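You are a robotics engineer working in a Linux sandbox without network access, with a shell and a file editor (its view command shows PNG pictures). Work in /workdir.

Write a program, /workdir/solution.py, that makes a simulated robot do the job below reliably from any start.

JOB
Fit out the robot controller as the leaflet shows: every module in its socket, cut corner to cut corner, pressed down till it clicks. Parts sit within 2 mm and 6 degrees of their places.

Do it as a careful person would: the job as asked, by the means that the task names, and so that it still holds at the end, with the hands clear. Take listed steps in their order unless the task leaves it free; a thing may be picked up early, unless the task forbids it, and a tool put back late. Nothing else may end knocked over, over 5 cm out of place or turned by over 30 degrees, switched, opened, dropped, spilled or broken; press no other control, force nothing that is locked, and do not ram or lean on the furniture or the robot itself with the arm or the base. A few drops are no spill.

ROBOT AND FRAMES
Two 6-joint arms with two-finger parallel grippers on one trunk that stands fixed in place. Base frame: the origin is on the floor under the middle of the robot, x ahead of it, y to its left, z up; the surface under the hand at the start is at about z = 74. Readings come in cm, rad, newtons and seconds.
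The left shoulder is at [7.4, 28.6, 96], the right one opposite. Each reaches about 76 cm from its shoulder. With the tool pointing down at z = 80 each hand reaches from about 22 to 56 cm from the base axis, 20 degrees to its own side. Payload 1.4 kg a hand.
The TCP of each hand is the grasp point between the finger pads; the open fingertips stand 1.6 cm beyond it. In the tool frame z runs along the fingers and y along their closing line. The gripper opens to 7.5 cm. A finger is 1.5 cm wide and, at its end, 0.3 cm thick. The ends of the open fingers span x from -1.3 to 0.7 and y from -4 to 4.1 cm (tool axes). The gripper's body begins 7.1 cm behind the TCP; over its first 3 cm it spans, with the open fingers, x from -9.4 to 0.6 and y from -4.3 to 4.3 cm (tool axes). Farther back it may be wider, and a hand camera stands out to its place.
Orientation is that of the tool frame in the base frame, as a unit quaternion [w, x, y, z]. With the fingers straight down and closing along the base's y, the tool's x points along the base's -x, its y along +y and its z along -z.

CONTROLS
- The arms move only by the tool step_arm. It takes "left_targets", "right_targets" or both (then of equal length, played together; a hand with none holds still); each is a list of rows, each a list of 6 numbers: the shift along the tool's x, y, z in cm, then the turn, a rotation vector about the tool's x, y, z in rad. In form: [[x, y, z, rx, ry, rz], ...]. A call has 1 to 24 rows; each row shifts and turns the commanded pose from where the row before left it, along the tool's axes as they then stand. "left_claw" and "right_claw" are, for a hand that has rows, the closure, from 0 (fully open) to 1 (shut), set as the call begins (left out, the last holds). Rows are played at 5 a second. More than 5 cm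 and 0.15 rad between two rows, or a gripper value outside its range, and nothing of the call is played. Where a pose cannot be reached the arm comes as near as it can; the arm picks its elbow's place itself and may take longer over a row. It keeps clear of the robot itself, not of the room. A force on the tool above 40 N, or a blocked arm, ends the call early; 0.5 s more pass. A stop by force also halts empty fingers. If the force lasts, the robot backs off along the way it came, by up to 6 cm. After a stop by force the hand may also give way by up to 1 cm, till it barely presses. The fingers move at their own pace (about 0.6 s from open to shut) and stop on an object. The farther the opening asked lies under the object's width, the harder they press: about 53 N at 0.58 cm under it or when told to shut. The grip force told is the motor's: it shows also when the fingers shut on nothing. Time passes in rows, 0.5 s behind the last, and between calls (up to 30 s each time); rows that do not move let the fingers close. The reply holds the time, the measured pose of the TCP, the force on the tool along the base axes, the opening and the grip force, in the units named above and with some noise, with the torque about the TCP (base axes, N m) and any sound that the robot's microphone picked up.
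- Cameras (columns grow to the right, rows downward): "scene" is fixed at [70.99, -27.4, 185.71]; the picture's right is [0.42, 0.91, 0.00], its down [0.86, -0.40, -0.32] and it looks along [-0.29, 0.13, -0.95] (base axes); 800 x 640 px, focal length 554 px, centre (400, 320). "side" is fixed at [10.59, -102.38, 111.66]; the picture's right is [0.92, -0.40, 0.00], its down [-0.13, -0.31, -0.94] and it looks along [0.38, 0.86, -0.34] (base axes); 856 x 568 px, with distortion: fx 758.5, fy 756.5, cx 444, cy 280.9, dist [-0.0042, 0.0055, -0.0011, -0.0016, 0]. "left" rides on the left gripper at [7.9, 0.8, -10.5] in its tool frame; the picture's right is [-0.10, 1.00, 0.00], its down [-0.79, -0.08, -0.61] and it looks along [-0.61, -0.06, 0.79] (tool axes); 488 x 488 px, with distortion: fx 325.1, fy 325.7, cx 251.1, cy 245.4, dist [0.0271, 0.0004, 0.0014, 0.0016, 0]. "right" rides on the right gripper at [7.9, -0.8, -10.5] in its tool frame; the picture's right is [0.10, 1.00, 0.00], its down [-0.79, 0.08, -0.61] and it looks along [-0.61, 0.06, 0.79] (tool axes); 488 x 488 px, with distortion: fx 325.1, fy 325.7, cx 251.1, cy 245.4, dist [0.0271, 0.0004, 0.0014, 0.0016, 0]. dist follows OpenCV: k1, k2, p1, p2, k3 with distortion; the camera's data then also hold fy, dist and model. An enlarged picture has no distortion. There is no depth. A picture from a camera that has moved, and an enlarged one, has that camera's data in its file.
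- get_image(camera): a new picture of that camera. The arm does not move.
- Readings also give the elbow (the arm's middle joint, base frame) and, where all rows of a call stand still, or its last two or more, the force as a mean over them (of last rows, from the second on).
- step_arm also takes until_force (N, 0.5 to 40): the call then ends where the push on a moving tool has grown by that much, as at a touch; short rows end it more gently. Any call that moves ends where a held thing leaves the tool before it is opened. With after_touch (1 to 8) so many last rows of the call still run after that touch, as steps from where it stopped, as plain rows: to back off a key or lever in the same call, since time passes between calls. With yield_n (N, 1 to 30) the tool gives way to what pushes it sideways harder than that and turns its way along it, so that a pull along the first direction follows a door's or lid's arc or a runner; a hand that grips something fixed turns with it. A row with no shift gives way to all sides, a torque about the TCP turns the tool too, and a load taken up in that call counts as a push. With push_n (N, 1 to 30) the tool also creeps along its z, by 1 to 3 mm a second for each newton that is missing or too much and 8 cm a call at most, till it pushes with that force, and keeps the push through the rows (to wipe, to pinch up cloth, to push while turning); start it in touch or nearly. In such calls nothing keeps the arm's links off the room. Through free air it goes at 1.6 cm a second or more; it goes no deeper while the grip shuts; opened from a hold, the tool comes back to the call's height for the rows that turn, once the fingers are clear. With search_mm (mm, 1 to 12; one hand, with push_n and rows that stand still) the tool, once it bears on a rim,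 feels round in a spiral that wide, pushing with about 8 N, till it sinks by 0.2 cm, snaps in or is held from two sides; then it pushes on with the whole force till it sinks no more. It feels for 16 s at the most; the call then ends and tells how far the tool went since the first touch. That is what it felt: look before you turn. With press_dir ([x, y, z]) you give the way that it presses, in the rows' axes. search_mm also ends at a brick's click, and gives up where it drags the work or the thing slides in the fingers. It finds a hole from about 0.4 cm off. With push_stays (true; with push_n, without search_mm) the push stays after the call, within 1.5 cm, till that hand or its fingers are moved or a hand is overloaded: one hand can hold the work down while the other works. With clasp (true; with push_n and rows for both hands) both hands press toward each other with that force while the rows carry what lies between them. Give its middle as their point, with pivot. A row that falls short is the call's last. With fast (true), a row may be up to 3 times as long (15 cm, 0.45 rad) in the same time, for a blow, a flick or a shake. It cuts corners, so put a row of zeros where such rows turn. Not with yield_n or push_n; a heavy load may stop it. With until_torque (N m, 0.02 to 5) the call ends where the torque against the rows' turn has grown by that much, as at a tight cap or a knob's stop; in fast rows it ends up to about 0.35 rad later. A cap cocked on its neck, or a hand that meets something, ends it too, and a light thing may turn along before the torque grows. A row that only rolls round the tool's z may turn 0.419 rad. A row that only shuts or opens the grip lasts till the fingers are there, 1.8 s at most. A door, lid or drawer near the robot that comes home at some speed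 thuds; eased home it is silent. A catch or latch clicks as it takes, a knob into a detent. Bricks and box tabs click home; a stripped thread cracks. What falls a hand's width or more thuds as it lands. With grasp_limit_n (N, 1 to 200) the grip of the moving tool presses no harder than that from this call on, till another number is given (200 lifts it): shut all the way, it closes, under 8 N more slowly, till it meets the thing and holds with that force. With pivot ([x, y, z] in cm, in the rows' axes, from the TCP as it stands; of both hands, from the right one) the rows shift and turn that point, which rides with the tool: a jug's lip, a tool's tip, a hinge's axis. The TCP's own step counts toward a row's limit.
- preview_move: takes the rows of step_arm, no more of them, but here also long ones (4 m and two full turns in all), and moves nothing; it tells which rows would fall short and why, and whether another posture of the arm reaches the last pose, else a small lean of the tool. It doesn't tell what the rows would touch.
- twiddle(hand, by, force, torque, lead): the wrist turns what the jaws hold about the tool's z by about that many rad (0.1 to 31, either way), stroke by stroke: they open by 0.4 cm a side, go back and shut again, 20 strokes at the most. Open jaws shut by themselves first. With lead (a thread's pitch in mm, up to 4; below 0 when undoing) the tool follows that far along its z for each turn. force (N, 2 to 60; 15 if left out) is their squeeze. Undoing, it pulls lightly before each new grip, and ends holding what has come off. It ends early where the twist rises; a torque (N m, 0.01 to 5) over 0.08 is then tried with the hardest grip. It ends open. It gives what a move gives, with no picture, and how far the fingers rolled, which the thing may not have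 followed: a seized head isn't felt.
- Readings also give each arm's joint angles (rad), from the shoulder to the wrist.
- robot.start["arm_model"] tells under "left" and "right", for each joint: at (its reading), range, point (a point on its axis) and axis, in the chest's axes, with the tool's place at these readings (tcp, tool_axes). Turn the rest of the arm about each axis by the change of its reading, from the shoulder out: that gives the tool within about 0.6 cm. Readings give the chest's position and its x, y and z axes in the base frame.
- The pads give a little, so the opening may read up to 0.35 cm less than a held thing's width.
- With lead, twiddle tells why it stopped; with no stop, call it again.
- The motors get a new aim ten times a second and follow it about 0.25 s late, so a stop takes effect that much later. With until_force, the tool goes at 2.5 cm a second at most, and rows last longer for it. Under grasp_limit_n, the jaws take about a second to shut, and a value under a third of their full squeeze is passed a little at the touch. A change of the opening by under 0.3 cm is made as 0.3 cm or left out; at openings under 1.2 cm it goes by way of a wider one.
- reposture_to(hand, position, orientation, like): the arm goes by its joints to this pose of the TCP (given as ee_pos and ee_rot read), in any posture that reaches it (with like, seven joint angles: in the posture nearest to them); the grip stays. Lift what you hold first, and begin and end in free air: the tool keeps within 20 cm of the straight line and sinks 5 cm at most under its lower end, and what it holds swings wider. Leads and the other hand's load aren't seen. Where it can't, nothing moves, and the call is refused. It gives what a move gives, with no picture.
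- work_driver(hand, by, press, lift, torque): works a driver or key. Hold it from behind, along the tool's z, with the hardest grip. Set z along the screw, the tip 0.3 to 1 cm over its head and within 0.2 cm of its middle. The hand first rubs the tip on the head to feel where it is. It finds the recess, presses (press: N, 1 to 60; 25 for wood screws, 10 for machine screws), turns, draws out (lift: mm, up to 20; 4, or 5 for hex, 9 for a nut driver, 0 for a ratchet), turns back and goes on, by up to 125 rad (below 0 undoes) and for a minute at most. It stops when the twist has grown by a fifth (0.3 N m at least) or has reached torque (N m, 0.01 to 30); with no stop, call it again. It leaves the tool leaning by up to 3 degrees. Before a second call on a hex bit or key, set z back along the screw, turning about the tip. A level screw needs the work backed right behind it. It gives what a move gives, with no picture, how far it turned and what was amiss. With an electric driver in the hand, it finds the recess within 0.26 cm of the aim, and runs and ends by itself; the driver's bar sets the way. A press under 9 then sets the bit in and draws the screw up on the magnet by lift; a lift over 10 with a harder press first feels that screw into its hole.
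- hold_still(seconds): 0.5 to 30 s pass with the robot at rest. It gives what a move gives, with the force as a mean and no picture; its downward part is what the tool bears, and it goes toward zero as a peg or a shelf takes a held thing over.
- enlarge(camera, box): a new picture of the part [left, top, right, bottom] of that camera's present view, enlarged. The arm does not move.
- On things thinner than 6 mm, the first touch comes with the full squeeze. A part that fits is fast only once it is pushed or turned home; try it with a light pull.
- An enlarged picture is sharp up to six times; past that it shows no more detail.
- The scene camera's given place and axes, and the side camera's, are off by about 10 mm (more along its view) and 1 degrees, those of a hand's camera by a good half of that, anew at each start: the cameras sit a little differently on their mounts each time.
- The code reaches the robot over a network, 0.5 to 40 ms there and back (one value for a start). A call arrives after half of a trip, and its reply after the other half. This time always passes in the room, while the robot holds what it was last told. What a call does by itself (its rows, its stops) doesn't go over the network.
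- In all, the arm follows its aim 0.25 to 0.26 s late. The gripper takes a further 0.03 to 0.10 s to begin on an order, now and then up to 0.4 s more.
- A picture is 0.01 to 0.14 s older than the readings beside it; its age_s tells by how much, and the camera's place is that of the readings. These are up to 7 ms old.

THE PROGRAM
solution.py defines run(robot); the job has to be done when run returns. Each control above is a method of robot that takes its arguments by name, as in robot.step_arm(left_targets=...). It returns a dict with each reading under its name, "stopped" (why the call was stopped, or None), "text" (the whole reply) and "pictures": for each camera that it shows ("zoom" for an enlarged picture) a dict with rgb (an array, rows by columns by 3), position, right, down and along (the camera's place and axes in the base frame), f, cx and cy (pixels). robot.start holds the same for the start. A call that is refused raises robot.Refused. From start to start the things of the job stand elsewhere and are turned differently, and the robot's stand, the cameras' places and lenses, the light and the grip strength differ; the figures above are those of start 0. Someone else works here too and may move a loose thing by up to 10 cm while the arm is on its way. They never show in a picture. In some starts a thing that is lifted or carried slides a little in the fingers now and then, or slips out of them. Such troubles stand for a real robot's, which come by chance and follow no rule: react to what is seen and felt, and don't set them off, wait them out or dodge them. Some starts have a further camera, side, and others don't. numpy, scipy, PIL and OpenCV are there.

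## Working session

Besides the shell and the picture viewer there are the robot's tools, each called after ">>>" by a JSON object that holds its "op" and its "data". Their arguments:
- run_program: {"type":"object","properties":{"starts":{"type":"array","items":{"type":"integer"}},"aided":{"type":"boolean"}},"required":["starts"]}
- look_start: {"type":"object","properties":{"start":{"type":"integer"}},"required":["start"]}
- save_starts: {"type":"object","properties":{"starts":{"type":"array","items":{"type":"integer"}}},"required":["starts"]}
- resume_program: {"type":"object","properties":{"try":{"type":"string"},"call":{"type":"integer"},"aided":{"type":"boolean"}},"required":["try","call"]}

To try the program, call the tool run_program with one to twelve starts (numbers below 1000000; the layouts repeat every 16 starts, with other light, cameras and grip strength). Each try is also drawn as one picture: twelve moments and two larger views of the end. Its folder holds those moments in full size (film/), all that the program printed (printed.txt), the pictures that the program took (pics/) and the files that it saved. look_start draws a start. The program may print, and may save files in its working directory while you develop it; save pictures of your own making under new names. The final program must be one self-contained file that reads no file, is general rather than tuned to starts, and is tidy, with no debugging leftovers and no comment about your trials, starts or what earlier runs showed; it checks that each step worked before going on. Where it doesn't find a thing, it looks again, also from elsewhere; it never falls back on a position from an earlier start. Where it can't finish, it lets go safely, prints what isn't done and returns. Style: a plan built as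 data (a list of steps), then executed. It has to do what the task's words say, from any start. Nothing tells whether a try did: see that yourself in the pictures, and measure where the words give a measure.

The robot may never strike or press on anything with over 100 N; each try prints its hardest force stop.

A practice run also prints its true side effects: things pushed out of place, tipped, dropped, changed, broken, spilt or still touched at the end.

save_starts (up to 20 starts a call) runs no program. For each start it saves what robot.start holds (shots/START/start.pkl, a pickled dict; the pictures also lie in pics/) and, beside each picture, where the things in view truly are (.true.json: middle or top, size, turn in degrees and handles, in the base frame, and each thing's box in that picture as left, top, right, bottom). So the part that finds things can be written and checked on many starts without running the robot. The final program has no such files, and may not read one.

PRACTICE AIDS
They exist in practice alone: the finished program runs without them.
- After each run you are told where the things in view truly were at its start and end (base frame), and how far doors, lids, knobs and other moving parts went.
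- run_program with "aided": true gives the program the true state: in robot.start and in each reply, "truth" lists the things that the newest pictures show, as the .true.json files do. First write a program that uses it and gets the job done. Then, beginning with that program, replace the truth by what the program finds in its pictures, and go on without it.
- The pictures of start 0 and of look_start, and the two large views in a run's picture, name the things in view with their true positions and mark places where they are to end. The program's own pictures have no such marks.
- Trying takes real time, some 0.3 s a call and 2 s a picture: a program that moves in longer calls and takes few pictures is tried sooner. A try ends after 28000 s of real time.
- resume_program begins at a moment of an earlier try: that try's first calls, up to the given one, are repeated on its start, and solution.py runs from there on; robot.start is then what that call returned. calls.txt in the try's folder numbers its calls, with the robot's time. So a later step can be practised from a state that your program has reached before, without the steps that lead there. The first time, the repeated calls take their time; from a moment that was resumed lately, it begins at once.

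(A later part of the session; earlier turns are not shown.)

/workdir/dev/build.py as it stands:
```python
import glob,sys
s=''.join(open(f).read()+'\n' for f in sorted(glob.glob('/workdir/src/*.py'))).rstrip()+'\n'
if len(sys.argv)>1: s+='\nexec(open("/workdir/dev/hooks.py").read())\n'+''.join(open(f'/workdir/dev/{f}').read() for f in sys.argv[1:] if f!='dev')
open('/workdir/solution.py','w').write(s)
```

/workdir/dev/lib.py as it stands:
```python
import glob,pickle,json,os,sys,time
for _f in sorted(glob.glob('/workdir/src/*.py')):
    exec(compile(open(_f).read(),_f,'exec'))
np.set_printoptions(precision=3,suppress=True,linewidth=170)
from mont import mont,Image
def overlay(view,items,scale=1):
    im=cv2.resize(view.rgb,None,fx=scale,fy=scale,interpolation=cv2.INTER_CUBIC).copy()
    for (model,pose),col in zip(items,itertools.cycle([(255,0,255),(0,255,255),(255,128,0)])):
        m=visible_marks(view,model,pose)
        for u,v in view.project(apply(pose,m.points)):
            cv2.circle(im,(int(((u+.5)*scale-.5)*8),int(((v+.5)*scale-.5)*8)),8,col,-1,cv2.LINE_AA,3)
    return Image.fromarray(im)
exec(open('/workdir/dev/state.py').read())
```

```bash
cd /workdir; sed -n 1640,2060p solution.py
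```

```text
@dataclass(eq=False)
class Part:
    """A module that no hand holds.

    sure tells that a hand's camera has shown which way round it lies; bare is how much of it looks like the table.
    """
    kind: Kind
    pose: np.ndarray
    socket: str = ""
    home: bool = False
    sure: bool = True
    bare: float = 0.25
    tamps: int = 0
    surprises: int = 0


def level_board(pose):
    return frame(rot(math.atan2(pose[1, 0], pose[0, 0]) * EZ), (*pose[:2, 3], TABLE + RIM_HEIGHT))


def varied(features, count):
    """The indices of some rows that are as unlike as may be, in the order of a short tour."""
    picks = [int(np.argmin(np.linalg.norm(features - np.median(features, 0), axis=1)))]
    while len(picks) < count:
        picks.append(int(np.linalg.norm(features[:, None] - features[picks], axis=2).min(1).argmax()))
    tour = picks[:1]
    while len(tour) < len(set(picks)):
        tour.append(min(set(picks) - set(tour), key=lambda i: np.abs(features[i] - features[tour[-1]]).max()))
    return tour


class Cell:
    """The robot's two hands and the things on the table."""

    RESTS = (((6, 52, 101), 90), ((22, 50, 108), 50), ((-4, 50, 104), 108))

    def __init__(self, robot):
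        self.robot = robot
        self.hands = {name: Hand(robot, name) for name in HANDS}
        self.parts, self.board, self.leaflet, self.table = [], None, None, None
        self.levelling, self.robot_place, self.overview, self.table_colour = np.eye(4), np.eye(4), None, None
        self.first_tints = None

    def fixtures(self):
        things = [(solid, self.robot_place) for solid in ROBOT_SOLIDS]
        if self.board is None:
            return things + [UNSEEN, (box((64, -80, TABLE), (95, 80, TABLE + 28)), np.eye(4))]
        return things + [(solid, self.board) for solid in BOARD_SOLIDS] + [(LEAFLET.solid, self.leaflet)]

    def things(self, *without):
        return self.fixtures() + [(part.kind.body, part.pose) for part in self.parts if part not in without]

    def relief(self, *without):
        return Relief(self.things(*without))

    def loose(self):
        return [part for part in self.parts if not part.socket]

    def empty(self):
        return [name for name in SOCKETS if all(part.socket != name for part in self.parts)]

    def seat(self, socket):
        return self.board @ seat_of(socket)

    def inset(self, points):
        """How far points lie within the table's edges."""
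        return -(points[..., :2] @ self.table[:, :2].T + self.table[:, 2]).max(-1)

    def under_deck(self, part):
        outline = apply(inv(self.robot_place) @ part.pose, part.kind.skin) * (1, 1, 0)
        return DECK.gap(outline + DECK.middle[2] * EZ).min() < 0.2

    def screens(self, *without):
        """What may hide a thing from a camera."""
        return [(solid, pose, 0.1) for solid, pose in self.things(*without)]

    def rest(self, hand, which=0):
        """Bring a hand out of the other's way and out of the scene camera's."""
        (x, y, z), bearing = self.RESTS[which]
        side = SIDE[hand.name]
        goal = hand.kinematics.tool(inverse(hand.name, tool_pose((x, y * side, z), bearing * side)))
        if apart(hand.tool, goal)[0] > 2:
            hand.travel(goal, Relief([UNSEEN], self.relief()), None if hand.load else WIDEST)

    def make_way_for(self, hand):
        for other in self.hands.values():
            if other is not hand:
                self.rest(other)

    def look_over(self):
        picture = self.robot.get_image(camera="scene")["pictures"]["scene"]
        self.overview = View(picture, self.levelling @ camera_pose(picture))
        self.table_colour = table_colour(self.overview)

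    def look_at(self, point, half):
        picture = self.robot.enlarge(camera="scene", box=zoom_box(self.overview, point, half))["pictures"]["zoom"]
        return View(picture, self.overview.pose)

    def spot_board(self, slack):
        """The board's pose as the scene camera sees it; None if it is not made out."""
        def screened(views, board):
            for view in views:
                view.blockers = [(part.kind.body, board @ seat_of(part.socket), 0.1)
                                 for part in self.parts if part.socket]
            return views

        known = [] if self.board is None else [self.board]
        for guess in known + board_guesses(self.overview, self.table_colour):
            turned = [guess @ frame(rot(yaw * DEG * EZ), z * EZ) for yaw in np.arange(-6, 7, 1.5) for z in (-2, 0, 2)]
            views = [self.look_at(guess[:3, 3], 21)]
            fit = find_board(screened(views, guess), turned, 60, (3, 3, 3, 0.03, 0.03, 0.1))
            if fit.support > 0.35:
                views += [self.look_at(apply(fit.pose, x * EX), 11) for x in (-9, 9)]
                fit = fit_edges(screened(views, fit.pose), BOARD, fit.pose, slack, (6, 4, 3, 2, 2),
                                level_board(fit.pose) if known else None)
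                if fit.support > 0.45:
                    return fit.pose
        return None

    def find_fixtures(self):
        """Find the board, level the scene camera on it, and find the leaflet and the table's edges."""
        seen = self.spot_board((3, 3, 3, 0.05, 0.05, 0.1))
        if seen is not None:
            board = level_board(seen)
            self.levelling = board @ inv(seen) @ self.levelling
            self.overview.pose = board @ inv(seen) @ self.overview.pose
            self.leaflet = find_leaflet(self.overview, self.table_colour, board)
            if self.leaflet is not None:
                self.board, self.table = board, find_table(self.overview, self.table_colour)
                self.first_tints = tints(self.overview, self.table_colour)

    def check_board(self):
        """Follow the board if it has been moved."""
        seen = self.spot_board((3, 3, 0.05, 0.002, 0.002, 0.1))
        if seen is not None and max(np.divide(apart(level_board(seen), self.board), (0.4, 0.8))) > 1:
            self.board = level_board(seen)
            for part in self.parts:
                part.pose = self.seat(part.socket) if part.socket else part.pose

    def missing(self):
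        wanted = [kind for kind, _, _ in SOCKETS.values()]
        for kind in [part.kind for part in self.parts] + [hand.load[0] for hand in self.hands.values() if hand.load]:
            wanted.remove(kind)
        return wanted

    def unexplained(self, view, table, colour, parts):
        """How well each pixel fits a module of a colour, leaving out the fixtures and some parts."""
        spots = view.on_level(np.stack(np.meshgrid(*map(np.arange, view.size)), -1), TABLE)
        in_reach = np.hypot(spots[..., 0] - SHOULDER["left"][0], np.abs(spots[..., 1]) - SHOULDER["left"][1]) < 84
        mask = ((self.inset(spots) > 0) & in_reach).astype(np.uint8)
        if view is self.overview:
            (tint, light), (first_tint, first_light) = tints(view, table), self.first_tints
            changed = (np.abs(tint - first_tint) > 0.2) | (np.abs(light - first_light) > 0.25)
            off_board = np.ones_like(mask)
            for solid in BOARD_SOLIDS:
                blot(off_board, view, solid, self.board, 0.4)
            mask &= off_board | changed
        for solid, pose in self.fixtures() + [(part.kind.body, part.pose) for part in parts]:
            if solid not in BOARD_SOLIDS:
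                blot(mask, view, solid, pose, 0.4)
        return likeness(view, table, colour) * mask

    def search(self):
        """Look in the scene camera's view for the missing modules that rest on the table."""
        view, table = self.overview, self.table_colour
        pixels = view.f / (view.pose[2, 3] - TABLE)
        for colour in dict.fromkeys(kind.colour for kind in self.missing()):
            wanted = [kind for kind in self.missing() if kind.colour == colour]
            fitting, finds, chosen = self.unexplained(view, table, colour, self.parts), [], []
            for _ in range(len(wanted) + 8):
                patch = peak(fitting, pixels, max(kind.size[1] for kind in wanted))
                if patch is None:
                    break
                point = view.on_level(patch, TABLE + 2)
                near = self.look_at(point, 7.5)
                near.blockers += self.screens()
                options = {kind: recognise(near, table, kind, point, 3)[0] for kind in dict.fromkeys(wanted)}
                kind, (score, pose) = max(options.items(), key=lambda option: option[1][0])
                cv2.circle(fitting, np.int32(patch), int(1.5 * pixels), 0, -1)
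                if score > 0.5 and all(apart(pose, other)[0] > 1.3 for _, other in finds):
                    finds.append((options, pose))
                    blot(fitting, view, kind.body, pose, 0.5)
                    scores = np.array([[options[kind][0] for kind in wanted] for options, _ in finds])
                    chosen = [(wanted[k], *finds[i][0][wanted[k]]) for i, k in zip(*linear_sum_assignment(-scores))]
                    if sum(score > 0.65 for _, score, _ in chosen) == len(wanted):
                        break
            self.parts += [Part(kind, pose, sure=False, bare=self.bareness(kind, pose)) for kind, score, pose in chosen
                           if score > 0.5]

    def survey(self):
        """With the arms out of the way, find the board, the leaflet and the modules."""
        for which in range(len(self.RESTS)):
            for hand in self.hands.values():
                self.rest(hand, which)
            self.look_over()
            if self.board is None:
                self.find_fixtures()
            if self.board is not None:
                self.search()
                if not self.missing():
                    break
        if self.board is None:
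            raise Trouble("the board and its leaflet are not found")

    def bareness(self, kind, pose):
        """The share of a module's place that has the table's colour in the scene camera's view."""
        inner = self.overview.project(apply(pose, 0.6 * kind.skin))[:, None]
        return self.overview.colours(inner, likeness(self.overview, self.table_colour, "table")).mean()

    def glance(self):
        """Strike off the parts in whose place bare table has come to show."""
        self.look_over()
        self.parts = [part for part in self.parts
                      if part.socket or self.bareness(part.kind, part.pose) < part.bare + 0.35]

    def outlooks(self, hand, targets, distances, relief, tilts=(-10, 5, 20, 32)):
        """Tool poses, in reach and in the open, from which the hand's camera looks down at one of some targets."""
        poses, leans, rolls = [], (-25, 0, 25), (-80, -40, 0, 40, 80)
        for target, tilt, lean, roll, far in itertools.product(targets, tilts, leans, rolls, distances):
            out = target - SHOULDER[hand.name]
            turn = tool_pose(None, math.atan2(out[1], out[0]) / DEG, tilt, lean, roll)
            sight = turn[:3, :3] @ SIGHT
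            if sight[2] < -0.6:
                poses.append(shift(target - far * sight - turn[:3, :3] @ hand.mount[:3, 3]) @ turn)
        poses = np.array(poses)
        joints = hand.kinematics.joints(poses)
        return poses[(hand.kinematics.strain(joints, 2 * DEG) + hand.dislike(poses) < 1)
                     & (relief.room(Relief.LINKS, apply(poses, hand.outline(WIDEST))) > 0)
                     & (relief.arm_room(hand.name, joints) > 1) & (poses[:, 1, 3] * SIDE[hand.name] > -15)]

    def visit(self, hand, poses, relief):
        """Bring the hand to rest at one pose after another; gives a turn at each that it gets to."""
        self.make_way_for(hand)
        for pose in poses:
            try:
                hand.travel(shift(1.5 * EZ) @ pose, relief, WIDEST)
                hand.slide(-1.5 * EZ)
            except Trouble:
                continue
            hand.play([hand.aim])
            yield

    def calibrate(self, hand):
        """Learn where the hand's camera sits, and what the arm's readings mean, from views of the board."""
        relief, shots = self.relief(), []
        poses = self.outlooks(hand, apply(self.board, np.array([(x, -2, 0) for x in (-9, 0, 9)])), (23, 31), relief)
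        for _ in self.visit(hand, poses[varied(hand.kinematics.joints(poses) * (2, 1, 1, 1, 1, 0.4), 10)], relief):
            view = hand.picture()
            view.pose, view.blockers = hand.told_mount, []
            shots.append((hand.read, view))
        fingers = find_fingers([view for _, view in shots[:4]], hand.opening)
        if fingers.support < 0.5:
            raise Trouble(f"the {hand.name} camera does not show the fingers as expected")
        hand.mount, now = inv(fingers.pose) @ hand.told_mount, hand.read
        for _ in range(2):
            failed = []
            for hand.read, view in shots:
                hand.pose_view(view).blockers += self.screens()[len(self.fixtures()):]
                swing = (2 if hand.kinematics.sightings else 4) * DEG
                guesses = [hand.tool @ frame(rot(np.multiply(turn, swing)), z * EZ) @ inv(hand.tool) @ self.board
                           for turn in itertools.product((-1, 0, 1), repeat=3) for z in (-1.5, 0, 1.5)]
                fit = find_board([view], guesses, 70, (2, 2, 2, 0.1, 0.1, 0.1))
                if fit.support > 0.55:
                    hand.learn(self.board, fit)
                else:
                    failed.append((hand.read, view))
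            shots = failed
        hand.read = now
        if len(hand.kinematics.sightings) < 5:
            raise Trouble(f"the {hand.name} camera does not make out the board")
        self.rest(hand)
        offsets = [tool[:3, 3] - forward(each.name, joints)[:3, 3]
                   for each in self.hands.values() for joints, tool, _ in each.kinematics.sightings]
        self.robot_place = shift(np.mean(offsets, 0) * (1, 1, 0))


# ---------------------------------------------------------------- finding a module that has been moved or has fallen

LOOKOUTS = ((52, 10), (52, -10), (33, 0), (38, 35), (38, -35), (62, 38), (62, -38), (68, 0))


class Seeker:
    """Looks for modules wherever and however they may lie, and makes sure of each find with a hand's camera."""

    def __init__(self, cell):
        self.cell, self.given_up = cell, []

    def seek(self):
        cell = self.cell
        if cell.missing() not in ([], self.given_up):
            for tries, vantage in enumerate(self.vantages()):
                self.comb(*vantage, least=max(0.6, 0.78 - 0.08 * tries))
                if not cell.missing():
                    break
        self.given_up = cell.missing()

    def vantages(self):
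        """Views of the table, each with the table's colour and a means to get a closer view of a place."""
        cell = self.cell
        for which in (0, 2):
            for hand in cell.hands.values():
                cell.rest(hand, which)
            cell.look_over()
            cell.check_board()
            yield cell.overview, cell.table_colour, cell.look_at
        relief = Relief([UNSEEN], cell.relief())
        for x, y in LOOKOUTS:
            hand = cell.hands["left" if y > 0 else "right"]
            poses = cell.outlooks(hand, [np.array([x, y, TABLE + 2])], (33,), relief)
            for _ in cell.visit(hand, sorted(poses, key=lambda pose: pose[2, :3] @ SIGHT)[:1], relief):
                view = hand.picture()
                yield view, table_colour(view), hand.close_up

    def comb(self, view, table, closer, least):
        """Examine the places in a view that look most like a missing module; a find needs the least support."""
        leads = [lead for kind in dict.fromkeys(self.cell.missing()) for lead in self.leads(view, table, closer, kind)]
        for _, kind, guesses in sorted(leads, key=lambda lead: -lead[0])[:len(self.cell.missing()) + 2]:
            if kind in self.cell.missing() and any(map(self.vacant, guesses)):
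                fit = self.examine(kind, guesses)
                if fit.support > least and self.vacant(fit.pose):
                    self.cell.parts.append(self.part_at(kind, fit.pose))

    def leads(self, view, table, closer, kind):
        """For each patch of a module's colour: a score, the module's kind and the poses that it may have there."""
        cell, relief = self.cell, self.cell.relief()
        fitting = cell.unexplained(view, table, kind.colour,
                                   [part for part in cell.parts if kind.colour in ("plain", part.kind.colour)])
        pixels = view.f / np.linalg.norm(view.on_level(view.size / 2, TABLE) - view.pose[:3, 3])
        for _ in range(5):
            patch = peak(fitting, pixels, kind.size[1])
            if patch is None:
                return
            cv2.circle(fitting, np.int32(patch), int(max(2.0, 0.8 * kind.body.radius) * pixels), 0, -1)
            below = TABLE - relief.room(Relief.WIDE, view.on_level(patch[None], TABLE + 3)) + 1.2
            point = view.on_level(patch, (TABLE + below) / 2 + 2)
            near = closer(point, kind.body.radius + 3.5)
            found = recognise(near, table, kind, point, 3)[:3] + recognise_tumbled(near, table, kind, point, 3)
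            found = [(score, pose) for score, pose in found if score > 0.4]
            if found:
                best = max(score for score, _ in found)
                heights = np.arange(0, below - TABLE + 1.6, 1.0)
                yield best, kind, [onto_table(near, kind, pose, over) for _, pose in found for over in heights]
                if best > 0.8 and self.cell.missing().count(kind) == 1:
                    return

    def vacant(self, pose):
        return all(part.kind.body.gap(apply(inv(part.pose), pose[:3, 3])) > 0.3 for part in self.cell.parts)

    def examine(self, kind, guesses):
        """Look at a place from several sides; gives the best fit of a module there."""
        cell, places = self.cell, np.array(guesses)[:, :3, 3]
        point, screens = np.median(places, 0), cell.screens()
        relief = Relief([(kind.body, guesses[0])], cell.relief())
        options, distances = [], (21 + kind.body.radius, 30 + kind.body.radius)
        for hand in cell.hands.values():
            poses = cell.outlooks(hand, [point], distances, relief, (-40, -25, -10, 5, 20, 32))
            clear = [not any(solid.hides(*apply(inv(pose), np.array([eye, point + EZ]))) for solid, pose, _ in screens)
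                     for eye in (poses @ hand.mount)[:, :3, 3]]
            options.append((hand, poses[clear] if any(clear) else poses))
        hand, poses = max(options, key=lambda option: len(option[1]))
        if not len(poses):
            return Fit(guesses[0])
        half, views = kind.body.radius + 1.5 + np.percentile(np.linalg.norm(places - point, axis=1), 80), []
        for _ in cell.visit(hand, poses[varied(poses[:, :3, :3] @ SIGHT, 4)], Relief([UNSEEN], relief)):
            views.append(hand.close_up(point, half))
            views[-1].blockers += [screen for screen in screens if screen[0] is not BOARD_SOLIDS[1]]
        return identify(views, kind, guesses)

    def part_at(self, kind, pose):
        for socket in self.cell.empty():
            off = six_of(inv(self.cell.seat(socket)) @ pose)
            if SOCKETS[socket][0] is kind and np.all(np.abs(off) < (0.35, 0.35, 0.85, 0.08, 0.08, 0.08)):
                return Part(kind, self.cell.seat(socket), socket)
        bare = max(0.1, self.cell.bareness(kind, pose))
        return Part(kind, settled(kind, pose) if rests_flat(kind, pose) else pose, bare=bare)

    def confirm(self, part):
        """Make sure which way round a part lies."""
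        self.cell.parts.remove(part)
        fit = self.examine(part.kind, [part.pose])
        self.cell.parts.append(self.part_at(part.kind, fit.pose if fit.support > 0.5 else part.pose))


# ---------------------------------------------------------------- handling one module

# The forces (N) of successive pushes, and the offsets of successive tries to enter a socket.
PRESSES = (4, 7, 10, 14, 18, 23, 28, 34, 41)
NUDGES = [(0, 0, 0), (0, 0, 0), (0, 0.22, 0), (0, -0.22, 0), (0.22, 0, 0), (-0.22, 0, 0)]


def width_in(kind, held):
    return np.round(np.abs(held[1, :3])) @ kind.size


def squared(held):
    """The pose in the tool's axes that a module takes when the fingers shut on it."""
    axis = np.argmax(np.abs(held[1, :3]))
    across = held[:3, axis] * np.sign(held[1, axis])
    return frame(turn_onto(across, EY) @ held[:3, :3], held[:3, 3] * (1, 0, 1))


def find_near(view, kind, pose, reach, tilt):
    """The best fit of a module that rests about as given: within reach cm, and tilted by some rad at most."""
    pixels = view.f / np.linalg.norm(pose[:3, 3] - view.pose[:3, 3])
    sight = unit(pose[:3, 3] - view.pose[:3, 3])
    guesses = [frame(rot(yaw * DEG * EZ) @ pose[:3, :3], pose[:3, 3] + depth * min(reach, 1) * sight)
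               for yaw in np.arange(-3, 4) * 3 * reach for depth in (-1, -0.5, 0, 0.5, 1)]
    fits = [fit_edges([view], kind, guess, level_slack(guess, 2, 0.4, tilt, 0.2), (12, 8, 6, 4, 3, 2),
                      frame(guess[:3, :3], (*guess[:2, 3], pose[2, 3])))
            for _, guess in slide_search(view, kind, guesses, reach * pixels)[:5] + [(0, pose)]]
    return max(fits, key=lambda fit: fit.support - 0.08 * apart(fit.pose, pose)[0])


def find_held(view, tool, kind, held, reach, trust=0.2):
    """The best fit of a module between the fingers. A fit far from held has to be better by trust."""
    sight = unit((held[:3, 3] - apply(inv(tool), view.pose[:3, 3])) * (1, 0, 1))
    pixels = view.f / np.linalg.norm((tool @ held)[:3, 3] - view.pose[:3, 3])
    guesses = [tool @ frame(rot(angle * DEG * EY), depth * min(reach, 1) * sight) @ held
               for angle in np.arange(-12 * reach, 12 * reach + 1, 3) for depth in (-1, -0.5, 0, 0.5, 1)]

    def refined(pose, slide, turn):
```

```bash
cd /workdir; sed -n 2060,2400p solution.py; cat dev/hooks.py; cat dev/sum.sh
```

```text
    def refined(pose, slide, turn):
        pose = tool @ squared(inv(tool) @ pose)
        return fit_edges([view], kind, pose, slack_in(tool, pose, (slide, 0.05, slide, 0.008, turn, 0.008)),
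                         (12, 8, 6, 4, 3, 2))

    def merit(fit):
        far, turn = apart(fit.pose, tool @ held)
        return fit.support - min(trust, 0.25 * far + 0.035 * turn)

    places = [pose for _, pose in slide_search(view, kind, guesses, reach * pixels)[:5]]
    fits = [refined(tool @ held, 0.15, 0.008)] + [refined(pose, 1, 0.1) for pose in places]
    fits += [refined(frame((tool @ held)[:3, :3], pose[:3, 3]), 0.5, 0.008) for pose in places[:2]]
    return max(fits, key=merit)


class Handler:
    """Picks, places, drags and seats modules."""

    def __init__(self, cell, seeker):
        self.cell, self.seeker = cell, seeker

    def look(self, hand, part, expected, reach):
        """The part's pose as the hand's camera sees it. A part that is not there is struck off."""
        view = hand.close_up(expected[:3, 3], part.kind.body.radius + reach + 0.6)
        open_count = len(visible_marks(view, part.kind, expected))
        view.blockers += self.cell.screens(part)
        if len(visible_marks(view, part.kind, expected)) < 0.35 * open_count:
            return expected
        flat = rests_flat(part.kind, part.pose)
        fit = find_near(view, part.kind, expected, reach, 0.01 if flat else 0.03)
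        if fit.support < 0.45 or fit.count < 20:
            self.cell.parts.remove(part)
            raise Trouble(f"the {part.kind.name} is not where it was")
        part.pose = settled(part.kind, fit.pose) if flat else fit.pose
        part.sure = part.sure or shows_way_round(view, part.kind, fit.pose)
        return fit.pose

    def approach(self, hand, part, grasp, gape):
        """Hover over a part, ready for a grasp; gives the part's pose as seen from there."""
        self.cell.make_way_for(hand)
        planned, relief = part.pose, self.cell.relief()
        points = apply(planned @ grasp, hand.outline(gape))
        rise = max(reach_over(part.kind, planned, points), -relief.room(Relief.FINE, points))
        hand.travel(shift((rise + 1.6) * EZ) @ planned @ grasp, relief, gape)
        hand.play([hand.aim])
        seen = self.look(hand, part, planned, 1.2)
        far, turn = apart(planned, part.pose)
        if far > 0.9 or turn > 8:
            part.surprises += 1
            text = f"the {part.kind.name} lies otherwise than planned for"
            raise hand.failure(text) if part.surprises > 1 else Trouble(text)
        return seen

    def pick(self, hand, part, grasp):
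        kind, width = part.kind, width_in(part.kind, inv(grasp))
        gape = min(width + TABLE_GAP, WIDEST)
        seen = self.approach(hand, part, grasp, gape)
        if not part.sure:
            self.seeker.confirm(part)
            raise Trouble(f"the {kind.name} needed a closer look")
        for _ in range(4):
            across = (seen @ grasp)[:3, 1]
            up = unit(EZ - across * across[2])
            rise = reach_over(kind, seen, apply(seen @ grasp, finger_points(gape)), up)
            hand.sink(shift((rise + 0.8) * up) @ seen @ grasp, 0.2, step=0.6)
            seen = self.look(hand, part, seen, 0.4)
            hand.sink(shift((rise + 0.2) * up) @ seen @ grasp, np.clip((gape - width) / 4, 0.06, 0.2))
            if hand.sink(shift(max(0, rise - 0.5) * up) @ seen @ grasp, step=0.4) < 0.3:
                break
            hand.slide((hand.lag() + 2.2) * EZ)
        else:
            raise hand.failure(f"the fingers do not get around the {kind.name}")
        hand.slide(((seen @ grasp)[2, 3] - hand.tool[2, 3]) / up[2] * up, 0.7)
        held = squared(inv(hand.tool) @ seen)
        hand.grip(0)
        self.cell.parts.remove(part)
        hand.load = (kind, held)
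        if not -0.5 < hand.opening - width < 0.25:
            self.let_go(hand, TABLE_GAP)
            raise hand.failure(f"the fingers miss the {kind.name}")
        hand.slide(2.0 * EZ)
        self.check_load(hand, 0.6)

    def check_load(self, hand, reach, trust=0.2):
        """See how the module sits in the fingers."""
        kind, held = hand.load
        if hand.opening < width_in(kind, held) - 0.6:
            raise Trouble(f"the {kind.name} has slipped out")
        view = hand.close_up((hand.tool @ held)[:3, 3], kind.body.radius + reach + 0.3)
        fit = find_held(view, hand.tool, kind, held, reach, trust)
        if fit.support > 0.4:
            hand.load = (kind, inv(hand.tool) @ fit.pose)

    def carry(self, hand, pose, over):
        """Bring the load to so many cm over a pose."""
        hand.travel(shift(over * EZ) @ pose @ inv(hand.load[1]), self.cell.relief())
        hand.play([hand.aim])
        self.check_load(hand, 1.0)

    def let_go(self, hand, gap):
        kind, held = hand.load
        gape = min(width_in(kind, held) + gap, WIDEST)
        hand.load = None
        hand.grip(gape)
        hand.slide((reach_over(kind, hand.tool @ held, apply(hand.tool, finger_points(gape))) + 1.2) * EZ, 0.6)

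    def place(self, hand, pose):
        self.carry(hand, pose, 2.5)
        kind, held = hand.load
        hand.sink(shift(0.6 * EZ) @ pose @ inv(held), 0.4, step=0.7)
        hand.touch_down(2.4)
        part = Part(kind, settled(kind, hand.tool @ held))
        self.cell.parts.append(part)
        self.let_go(hand, TABLE_GAP)
        self.look(hand, part, part.pose, 0.8)
        return part

    def lower(self, hand):
        """Set any load down on whatever is under it."""
        if hand.load:
            hand.touch_down(25, step=0.5)
            self.let_go(hand, TABLE_GAP)

    def sight_seat(self, hand, socket):
        """Where the module's seat is, as the hand's camera sees the board from here."""
        cell, view = self.cell, hand.picture()
        if hand.load:
            view.blockers.append((hand.load[0].body, hand.tool @ hand.load[1], 0.15))
        view.blockers += cell.screens()[len(cell.fixtures()):]
        fit = find_board([view], [cell.board], 14, slack_in(seat_of(socket), np.eye(4), [0.25] * 3 + [0.008] * 3))
        if fit.support < 0.45:
            return cell.seat(socket)
        seat = inv(hand.tool) @ fit.pose @ seat_of(socket)
        hand.learn(cell.board, fit)
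        return hand.tool @ seat

    def press(self, hand, tool, point):
        """Push down harder and harder toward a pose of the tool, easing off each time. Tells what came of it."""
        outcome, clicks, softness = "stuck", hand.clicks, hand.softness(tool, point)
        hand.slide(-0.9 * EZ, 0.3)
        for force in PRESSES:
            kept = min(force, 10, 6.5 / softness)
            stop = hand.push(point, [(tool, -force * EZ)] * (2 if force > kept else 0) + [(tool, -kept * EZ)])
            off = apply(hand.tool, point) - apply(tool, point)
            if hand.clicks > clicks:
                outcome = "home"
            elif np.linalg.norm(off[:2]) > 0.75:
                outcome = "tipped"
            elif force >= 10 and off[2] + kept * (0.012 + 0.045 * softness) > 0.87:
                outcome = "outside"
            if outcome != "stuck" or (stop and "blocked" not in stop):
                break
        hand.push(point, [(shift(max(0.0, off[2]) * EZ) @ tool, np.zeros(3))])
        return outcome

    def insert(self, hand, socket):
        kind, seat = hand.load[0], self.cell.seat(socket)
        self.carry(hand, seat, SOCKET_DEPTH + 1.7)
        for nudge in NUDGES:
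            hand.sink(shift((SOCKET_DEPTH + 0.9) * EZ) @ seat @ inv(hand.load[1]), 0.25, step=0.6)
            seat = self.sight_seat(hand, socket)
            self.check_load(hand, 0.5)
            tool, foot = seat @ shift(nudge) @ inv(hand.load[1]), apply(hand.load[1], -kind.size[2] / 2 * EZ)
            hand.sink(shift((SOCKET_DEPTH + 0.2) * EZ) @ tool, 0.07, foot, step=0.25)
            outcome = self.press(hand, tool, foot)
            if outcome in ("home", "stuck"):
                self.cell.parts.append(Part(kind, self.cell.seat(socket), socket, outcome == "home"))
                return self.let_go(hand, SOCKET_GAP)
            hand.slide((SOCKET_DEPTH + 1.4 - (hand.tool @ hand.load[1] - seat)[2, 3]) * EZ, 0.5)
            if outcome == "tipped":
                self.check_load(hand, 2.5, trust=0.03)
                break
        raise hand.failure(f"the {kind.name} does not go into {socket}")

    def tamp(self, hand, part, touch):
        kind, socket = part.kind, part.socket
        self.cell.make_way_for(hand)
        hand.travel(shift(3 * EZ) @ part.pose @ touch, self.cell.relief(), 0)
        hand.play([hand.aim])
        tool, tip = self.sight_seat(hand, socket) @ touch, apply(inv(touch), kind.size[2] / 2 * EZ)
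        hand.sink(shift(1.3 * EZ) @ tool, 0.1, tip)
        part.home, part.tamps = self.press(hand, tool, tip) == "home", part.tamps + 1
        hand.slide(3 * EZ)
        if not part.home:
            raise hand.failure(f"the {kind.name} does not click in {socket}")

    def drag(self, hand, part, touch, vector):
        seen = self.approach(hand, part, touch, 0)
        hand.sink(shift(0.5 * EZ) @ seen @ touch, 0.2)
        self.cell.parts.remove(part)
        touched = hand.touch_down(2.0)
        if touched:
            start, pull = hand.tool, 2.5 * unit(vector) - 6 * EZ
            way = [shift(share * vector) @ start for share in np.linspace(0, 1, int(np.linalg.norm(vector) / 5) + 2)]
            hand.push(TIP_CORNERS.mean(0), [(start, -6 * EZ)] * 2 + [(pose, pull) for pose in way[1:]]
                      + [(way[-1], -6 * EZ), (shift(0.5 * EZ) @ way[-1], np.zeros(3))])
        hand.slide(3 * EZ)
        if not touched:
            raise hand.failure(f"the fingers miss the top of the {part.kind.name}")


# ---------------------------------------------------------------- the job

PLAN = [("survey",), *[("calibrate", hand) for hand in HANDS], *[("fit", socket) for socket in SOCKETS]]


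# Besides a step that goes wrong, a picture or a pose may be too poor to compute with.
SETBACKS = (Trouble, ValueError, cv2.error)


class Job:
    """Carries out the steps of the plan."""

    def __init__(self, robot):
        self.cell = Cell(robot)
        self.planner, self.seeker = Planner(self.cell), Seeker(self.cell)
        self.handler = Handler(self.cell, self.seeker)

    def survey(self):
        self.cell.survey()

    def calibrate(self, name):
        self.cell.calibrate(self.cell.hands[name])

    def fit(self, socket):
        """Look, choose and act till the socket is filled."""
        reason, deadlocks = "the moves lead nowhere", 0
        for _ in range(30):
            try:
                if self.advance(socket):
                    return
            except Deadlock as deadlock:
                reason, deadlocks, self.seeker.given_up = deadlock, deadlocks + 1, []
                if deadlocks == 3:
                    break
            except SETBACKS as setback:
                reason = setback
        raise Trouble(f"{socket} is not filled, since {reason}")

    def advance(self, socket):
        """Take one action toward filling a socket; tells whether none was left to take."""
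        self.unload()
        self.cell.glance()
        self.seeker.seek()
        action = self.planner.tidying() or self.planner.filling(socket)
        if action is not None:
            self.do(action)
        return action is None

    def do(self, action):
        if isinstance(action, Drag):
            self.handler.drag(action.hand, action.part, action.touch, action.vector)
        elif isinstance(action, Tamp):
            self.handler.tamp(action.hand, action.part, action.touch)
        else:
            self.handler.pick(action.hand, action.part, action.grasp)
            if action.socket:
                self.handler.insert(action.hand, action.socket)
            else:
                self.handler.place(action.hand, action.place)

    def unload(self):
        """Set down whatever a hand still holds, to be looked at anew."""
        for hand in self.cell.hands.values():
            if hand.load:
                hand.play([hand.aim] * 3)
                if hand.opening < width_in(*hand.load) - 0.6:
                    hand.load = None
                else:
                    self.cell.parts.remove(self.handler.place(hand, self.planner.unloading(hand)))

    def withdraw(self):
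        """Leave both hands empty and clear of the work, as far as that can be done."""
        steps = [self.unload] * 3 + [functools.partial(step, hand) for step in (self.handler.lower, self.cell.rest) * 2
                                     for hand in self.cell.hands.values()]
        for step in steps:
            with contextlib.suppress(*SETBACKS):
                step()


def run(robot):
    job = Job(robot)
    try:
        for step, *arguments in PLAN:
            getattr(job, step)(*arguments)
    except SETBACKS as setback:
        print(f"Stopped: {setback}.")
    job.withdraw()
    home = [part.socket for part in job.cell.parts if part.home]
    undone = [socket for socket in SOCKETS if socket not in home]
    print(f"Not clicked home: {', '.join(undone)}." if undone else "Every module has clicked into its socket.")
import pickle,time,sys,os,traceback,functools,io
from PIL import Image
np.set_printoptions(precision=2,suppress=True,linewidth=200)
LOG=open('log.txt','w');STATE={'clock':0,'n':0}
def log(*a): print(f"[{STATE['n']} {STATE['clock']:.0f}]",*a,file=LOG,flush=True)
class Tap:
    def __init__(s,r): s.r=r;s.start=r.start;s.Refused=r.Refused;s.f=open('rec.pkl','wb')
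    def __getattr__(s,name):
        def call(**kw):
            r=getattr(s.r,name)(**kw);STATE['n']+=1;STATE['clock']=r.get('clock',STATE['clock']);STATE['last']=r
            e={k:v for k,v in r.items() if k!='pictures'}
            e['pictures']={c:{k:v for k,v in p.items() if k!='rgb'} for c,p in r.get('pictures',{}).items()}
            pickle.dump((name,kw,e),s.f);s.f.flush()
            if r.get('truth') and kw.get('camera')=='scene' and name=='get_image': STATE['truth']=r['truth'] if isinstance(r['truth'],list) else r['truth'].get('things',[])
            if r.get('stopped'): log('STOPPED',r['stopped'])
            for line in r['text'].split('\n'):
                if not line.startswith(('left','right','clock','chest','taken','truth')) and 'times; it has an f' not in line and not line.startswith(('stops so far','stopped in')): log('TEXT',line[:300])
            return r
        return call
def draw(view,items,name,scale=1):
    im=cv2.resize(view.rgb,None,fx=scale,fy=scale,interpolation=cv2.INTER_CUBIC).copy()
    for (model,pose),col in zip(items,itertools.cycle([(255,0,255),(0,255,255),(255,128,0)])):
        m=model.marks(apply(inv(pose),view.pose[:3,3]),view.f);m=m[view.open_to(apply(pose,m.points))]
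        for u,v in view.project(apply(pose,m.points)): cv2.circle(im,(int(((u+.5)*scale-.5)*8),int(((v+.5)*scale-.5)*8)),9,col,-1,cv2.LINE_AA,3)
    os.makedirs('dbg',exist_ok=True);Image.fromarray(im).save(f"dbg/{STATE['n']:04d}_{name}.jpg",quality=88)
G=globals()
def after(owner,name):
    def deco(f):
        if (name not in owner) if isinstance(owner,dict) else not hasattr(owner,name): return
        old=owner[name] if isinstance(owner,dict) else getattr(owner,name)
        @functools.wraps(old)
        def new(*a,**k):
            t=time.process_time();r=old(*a,**k);STATE['dt']=time.process_time()-t;f(r,*a,**k);return r
        if isinstance(owner,dict): owner[name]=new
        else: setattr(owner,name,new)
    return deco
def before(owner,name):
    def deco(f):
        if not hasattr(owner,name): return
        old=getattr(owner,name)
        @functools.wraps(old)
        def new(*a,**k):
            f(*a,**k);return old(*a,**k)
        setattr(owner,name,new)
    return deco
exec(open('/workdir/dev/state.py').read())
def keep(name,*a):
    os.makedirs('cases',exist_ok=True);dump_state(a,f"cases/{STATE['n']:04d}_{name}.pkl")
def checkpoint(obj):
    os.makedirs('state',exist_ok=True);dump_state(obj,f"state/{STATE['n']}.pkl")
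def restore(run,n,robot):
    STATE['n']=n;return load_state(f'/workdir/runs/{run}/state/{n}.pkl',robot)
@after(G,'find_board')
def _(r,views,guesses,*a):
    if len(guesses)<5: log('  board',round(r.support,2),r.count,six_of(inv(guesses[0])@r.pose)*(1,1,1,57,57,57));draw(views[0],[(BOARD,r.pose)],'board',1.5);keep('board',views,guesses,*a)
@after(G,'find_fingers')
def _(r,*a): log('  fingers',round(r.support,2),six_of(r.pose))
@after(G,'find_near')
def _(r,view,kind,pose,reach,*a):
    log('  near',kind.name,round(r.support,2),r.count,brief(r.pose),'off',r.pose[:3,3]-pose[:3,3],round(apart(pose,r.pose)[1],1),f"{STATE['dt']:.1f}s");draw(view,[(kind,r.pose)],'near');keep('near',view,kind,pose,reach,*a)
@after(G,'find_held')
def _(r,view,tool,kind,held,reach,*a,**k):
    h=inv(tool)@r.pose
    log('  held',kind.name,round(r.support,2),r.count,'off',h[:3,3]-held[:3,3],rotvec(h[:3,:3]@held[:3,:3].T)/DEG,'y',round(h[1,3],2),f"{STATE['dt']:.1f}s");draw(view,[(kind,r.pose)],'held');keep('held',view,tool,kind,held,reach,*a)
@after(Cell,'survey')
def _(r,c,*a):
    log('survey missing',[k.name for k in c.missing()],'board',brief(c.board),'leaflet',brief(c.leaflet))
    for p in c.loose(): log('   ',p.kind.name,brief(p.pose))
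    draw(c.overview,[(LEAFLET,c.leaflet)]+[(p.kind,p.pose) for p in c.parts],'survey',1.5)
@after(Cell,'calibrate')
def _(r,c,h): log('calibrated',h.name,len(h.kinematics.sightings),h.kinematics.errors[:3],h.kinematics.errors[12:18]/DEG,h.kinematics.errors[18:]/DEG)
@after(Hand,'sink')
def _(r,h,goal,within=1,point=(0,0,TIP),*a,**k): log('  sink',apply(h.tool,np.array(point))-apply(goal,np.array(point)),round(apart(h.tool,goal)[1],1),'lag',round(h.lag(),2))
@after(Hand,'touch_down')
def _(r,h,*a): log('  touch',r,'F',h.force,'lag',round(h.lag(),2),'z',round(apply(h.tool@h.load[1],h.load[0].body.corners)[:,2].min(),2) if h.load else '')
@after(Handler,'press')
def _(r,*a): log('  PRESS',r)
@after(Hand,'grip')
def _(r,h,g): log('  grip',round(g,2),h.opening,'F',h.force,'lag',round(h.lag(),2))
def gdesc(g): return 'xyz'[np.argmax(np.abs(g[:3,1]))]+'%.0f'%(math.acos(np.clip(-g[2,2],-1,1))/DEG)
def say(a):
    if a is None: log('PLAN none')
    elif isinstance(a,Tamp): log('PLAN tamp',a.hand.name,a.part.socket)
    elif isinstance(a,Drag): log('PLAN drag',a.hand.name,a.part.kind.name,brief(a.part.pose),a.vector)
    else: log('PLAN',a.hand.name,a.part.kind.name,brief(a.part.pose),gdesc(a.grasp),'->',a.socket or brief(a.place),'q',a.hand.kinematics.joints(a.part.pose@a.grasp)/DEG)
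@before(Job,'do')
def _(j,a): say(a);checkpoint(j)
_advance=Job.advance
def advance(j,s):
    try: return _advance(j,s)
    except Exception as t:
        log('TROUBLE',t)
        if not isinstance(t,Trouble): log('Error',traceback.format_exc()[-900:])
        checkpoint(j);raise
Job.advance=advance
@after(Hand,'push')
def _(r,h,point,stages): log('  push',stages[0][1],'off',apply(h.tool,point)-apply(stages[-1][0],point),'F',h.force)
@after(Hand,'aim_anew')
def _(r,h,p): log('  ANEW',np.array(apart(h.read,p)))
def truth_near(c,kind,pose):
    ts=[t for t in STATE.get('truth',[]) if t.get('name')==kind.name and 'centre' in t]
    if not ts: return ''
    off=c.robot_place[:3,3];t=min(ts,key=lambda t:np.linalg.norm(np.array(t['centre'])+off-pose[:3,3]))
    return f"truth {np.array(t['centre'])+off} tilt {t.get('tilt')} {t.get('foot_top_z')}"
_glance=Cell.glance
def glance(c):
    was=list(c.parts);_glance(c)
    for p in was:
        if not p.socket:
            bare=c.bareness(p.kind,p.pose)
            if bare>p.bare+.2: log('  glance','GONE' if p not in c.parts else 'kept',p.kind.name,brief(p.pose),round(bare,2),round(p.bare,2))
Cell.glance=glance
@after(G,'shows_way_round')
def _(r,view,kind,pose):
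    if not r: log('  DOUBT',kind.name,brief(pose))
@before(Seeker,'comb')
def _(s,view,table,closer,least):
    log('COMB',[k.name for k in s.cell.missing()],view.pose[:3,3]);draw(view,[(p.kind,p.pose) for p in s.cell.parts],'comb',1.5);keep('comb',s.cell,view,table)
@after(G,'recognise_tumbled')
def _(r,view,table,kind,point,reach):
    log('  tumbled',kind.name,point,np.array([a for a,_ in r[:4]]),brief(r[0][1]) if r else '',f"{STATE['dt']:.1f}s");draw(view,[(kind,p) for _,p in r[:1]],'tumbled');keep('tumbled',view,table,kind,point,reach)
@after(G,'identify')
def _(r,views,kind,guesses):
    log('  identify',kind.name,len(views),len(guesses),round(r.support,2),brief(r.pose),f"{STATE['dt']:.1f}s");keep('identify',views,kind,guesses)
    for i,v in enumerate(views): draw(v,[(kind,r.pose)],f'identify{i}')
@after(Seeker,'part_at')
def _(r,s,kind,pose): log('FOUND',kind.name,brief(r.pose),r.socket,truth_near(s.cell,kind,pose))
@after(Cell,'spot_board')
def _(r,c,slack): log('  spot_board',None if r is None else six_of(inv(c.board)@r)*(1,1,1,57,57,57) if c.board is not None else brief(r))
_run=run
def run(robot):
    try: _run(Tap(robot))
    except Exception: traceback.print_exc(file=LOG);print(traceback.format_exc()[-600:])
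def resume(name,n,robot,first=None,steps=99):
    j=restore(name,n,Tap(robot));Job.__init__=lambda s,r:s.__dict__.update(j.__dict__)
    done=[p.socket for p in j.cell.parts if p.home]
    PLAN[:]=[s for s in PLAN if s[0] not in('survey','calibrate') and (s[0]!='fit' or s[1] not in done)][:steps]
    try:
        if first: first(j)
        _run(robot)
    except Exception: traceback.print_exc(file=LOG);print(traceback.format_exc()[-600:])
#!/bin/bash
# summary of the last N runs
cd /workdir/runs; for d in $(ls -d [0-9]* | tail -${1:-1}); do echo "== $d plans $(grep -c PLAN $d/log.txt) snaps $(grep -c 'heard: snap' $d/log.txt) $(tail -1 $d/printed.txt | cut -c1-100)"; grep -E "TROUBLE|STOPPED|TEXT|Error|survey missing \['|PRESS [^h]|PLAN (drag|tamp)|touch False" $d/log.txt | grep -v "heard: snap$" | grep -v "arm was stopped" | cut -c1-130; done; date
```

```bash
cd /workdir; ls runs | tail -30; ls runs/019*/ ; head -5 runs/019*/calls.txt; grep -v -E "step_arm|enlarge|get_image" runs/019*/calls.txt | head; cat dev/sl.py; df -h . | tail -1; python dev/build.py dev; tail -2 solution.py; rm -rf dev/src_023; cp -r src dev/src_023
```

```text
018_start5
018_start6
018_start7
018_start9
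019_start24
020_start32
020_start33
020_start34
020_start35
020_start36
020_start37
020_start38
020_start39
020_start40
020_start42
020_start43
020_start44
021_start17
021_start18
021_start19
021_start20
021_start21
021_start22
021_start23
021_start25
021_start26
021_start29
021_start30
021_start31
022_start29
calls.txt
film
film.png
pics
printed.txt
solution.py
1 3.8 s step_arm
2 8.4 s step_arm
3 8.4 s get_image
4 8.7 s enlarge
5 9.1 s enlarge
161 237.4 s reposture_to
194 271.8 s reposture_to
196 273.8 s reposture_to
200 280.7 s reposture_to
202 282.7 s reposture_to
206 290.8 s reposture_to
208 292.8 s reposture_to
212 301.0 s reposture_to
386 488.1 s reposture_to
526 641.5 s reposture_to
from lib import *
import re
def recs(d):
    f=open(d+'/rec.pkl','rb');out=[]
    while 1:
        try: out.append(pickle.load(f))
        except EOFError: return out
for d in sorted(glob.glob('/workdir/runs/01[89]_*')+glob.glob('/workdir/runs/02[1-9]_*')):
    if not os.path.exists(d+'/log.txt'): continue
    L=open(d+'/log.txt').read().split('\n')
    if not any('left the tool' in l for l in L): continue
    R=recs(d)
    for i,l in enumerate(L):
        if 'STOPPED' in l and 'left the tool' in l:
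            n=int(l[1:].split()[0]);h='left' if '(left' in l else 'right';row=int(re.search(r'row (\d+)',l)[1])
            plan=next(x for x in L[i::-1] if 'PLAN' in x);found=next((x for x in L[i:] if 'FOUND' in x),'')
            name,kw,e=R[n-1];rows=np.array(kw[h+'_targets']);p=np.array(e[h+'_ee_pos'])
            gr=max(k for k in range(i) if ' grip 0 ' in L[k]);t0=int(L[gr].split()[1][:-1]);t1=int(l.split()[1][:-1])
            print(d[14:],h[0],'at',p.round(0),'v',round(np.linalg.norm(rows[max(0,row-2),:3])*5),'t',t1-t0,'|',re.sub(r' q .*','',plan.split('PLAN')[1])[-62:],'| ->',re.sub(r'truth.*','',found.split('(')[1] if found else ''))
/dev/vda        252G   21G   61G  26% /

exec(open("/workdir/dev/hooks.py").read())
```

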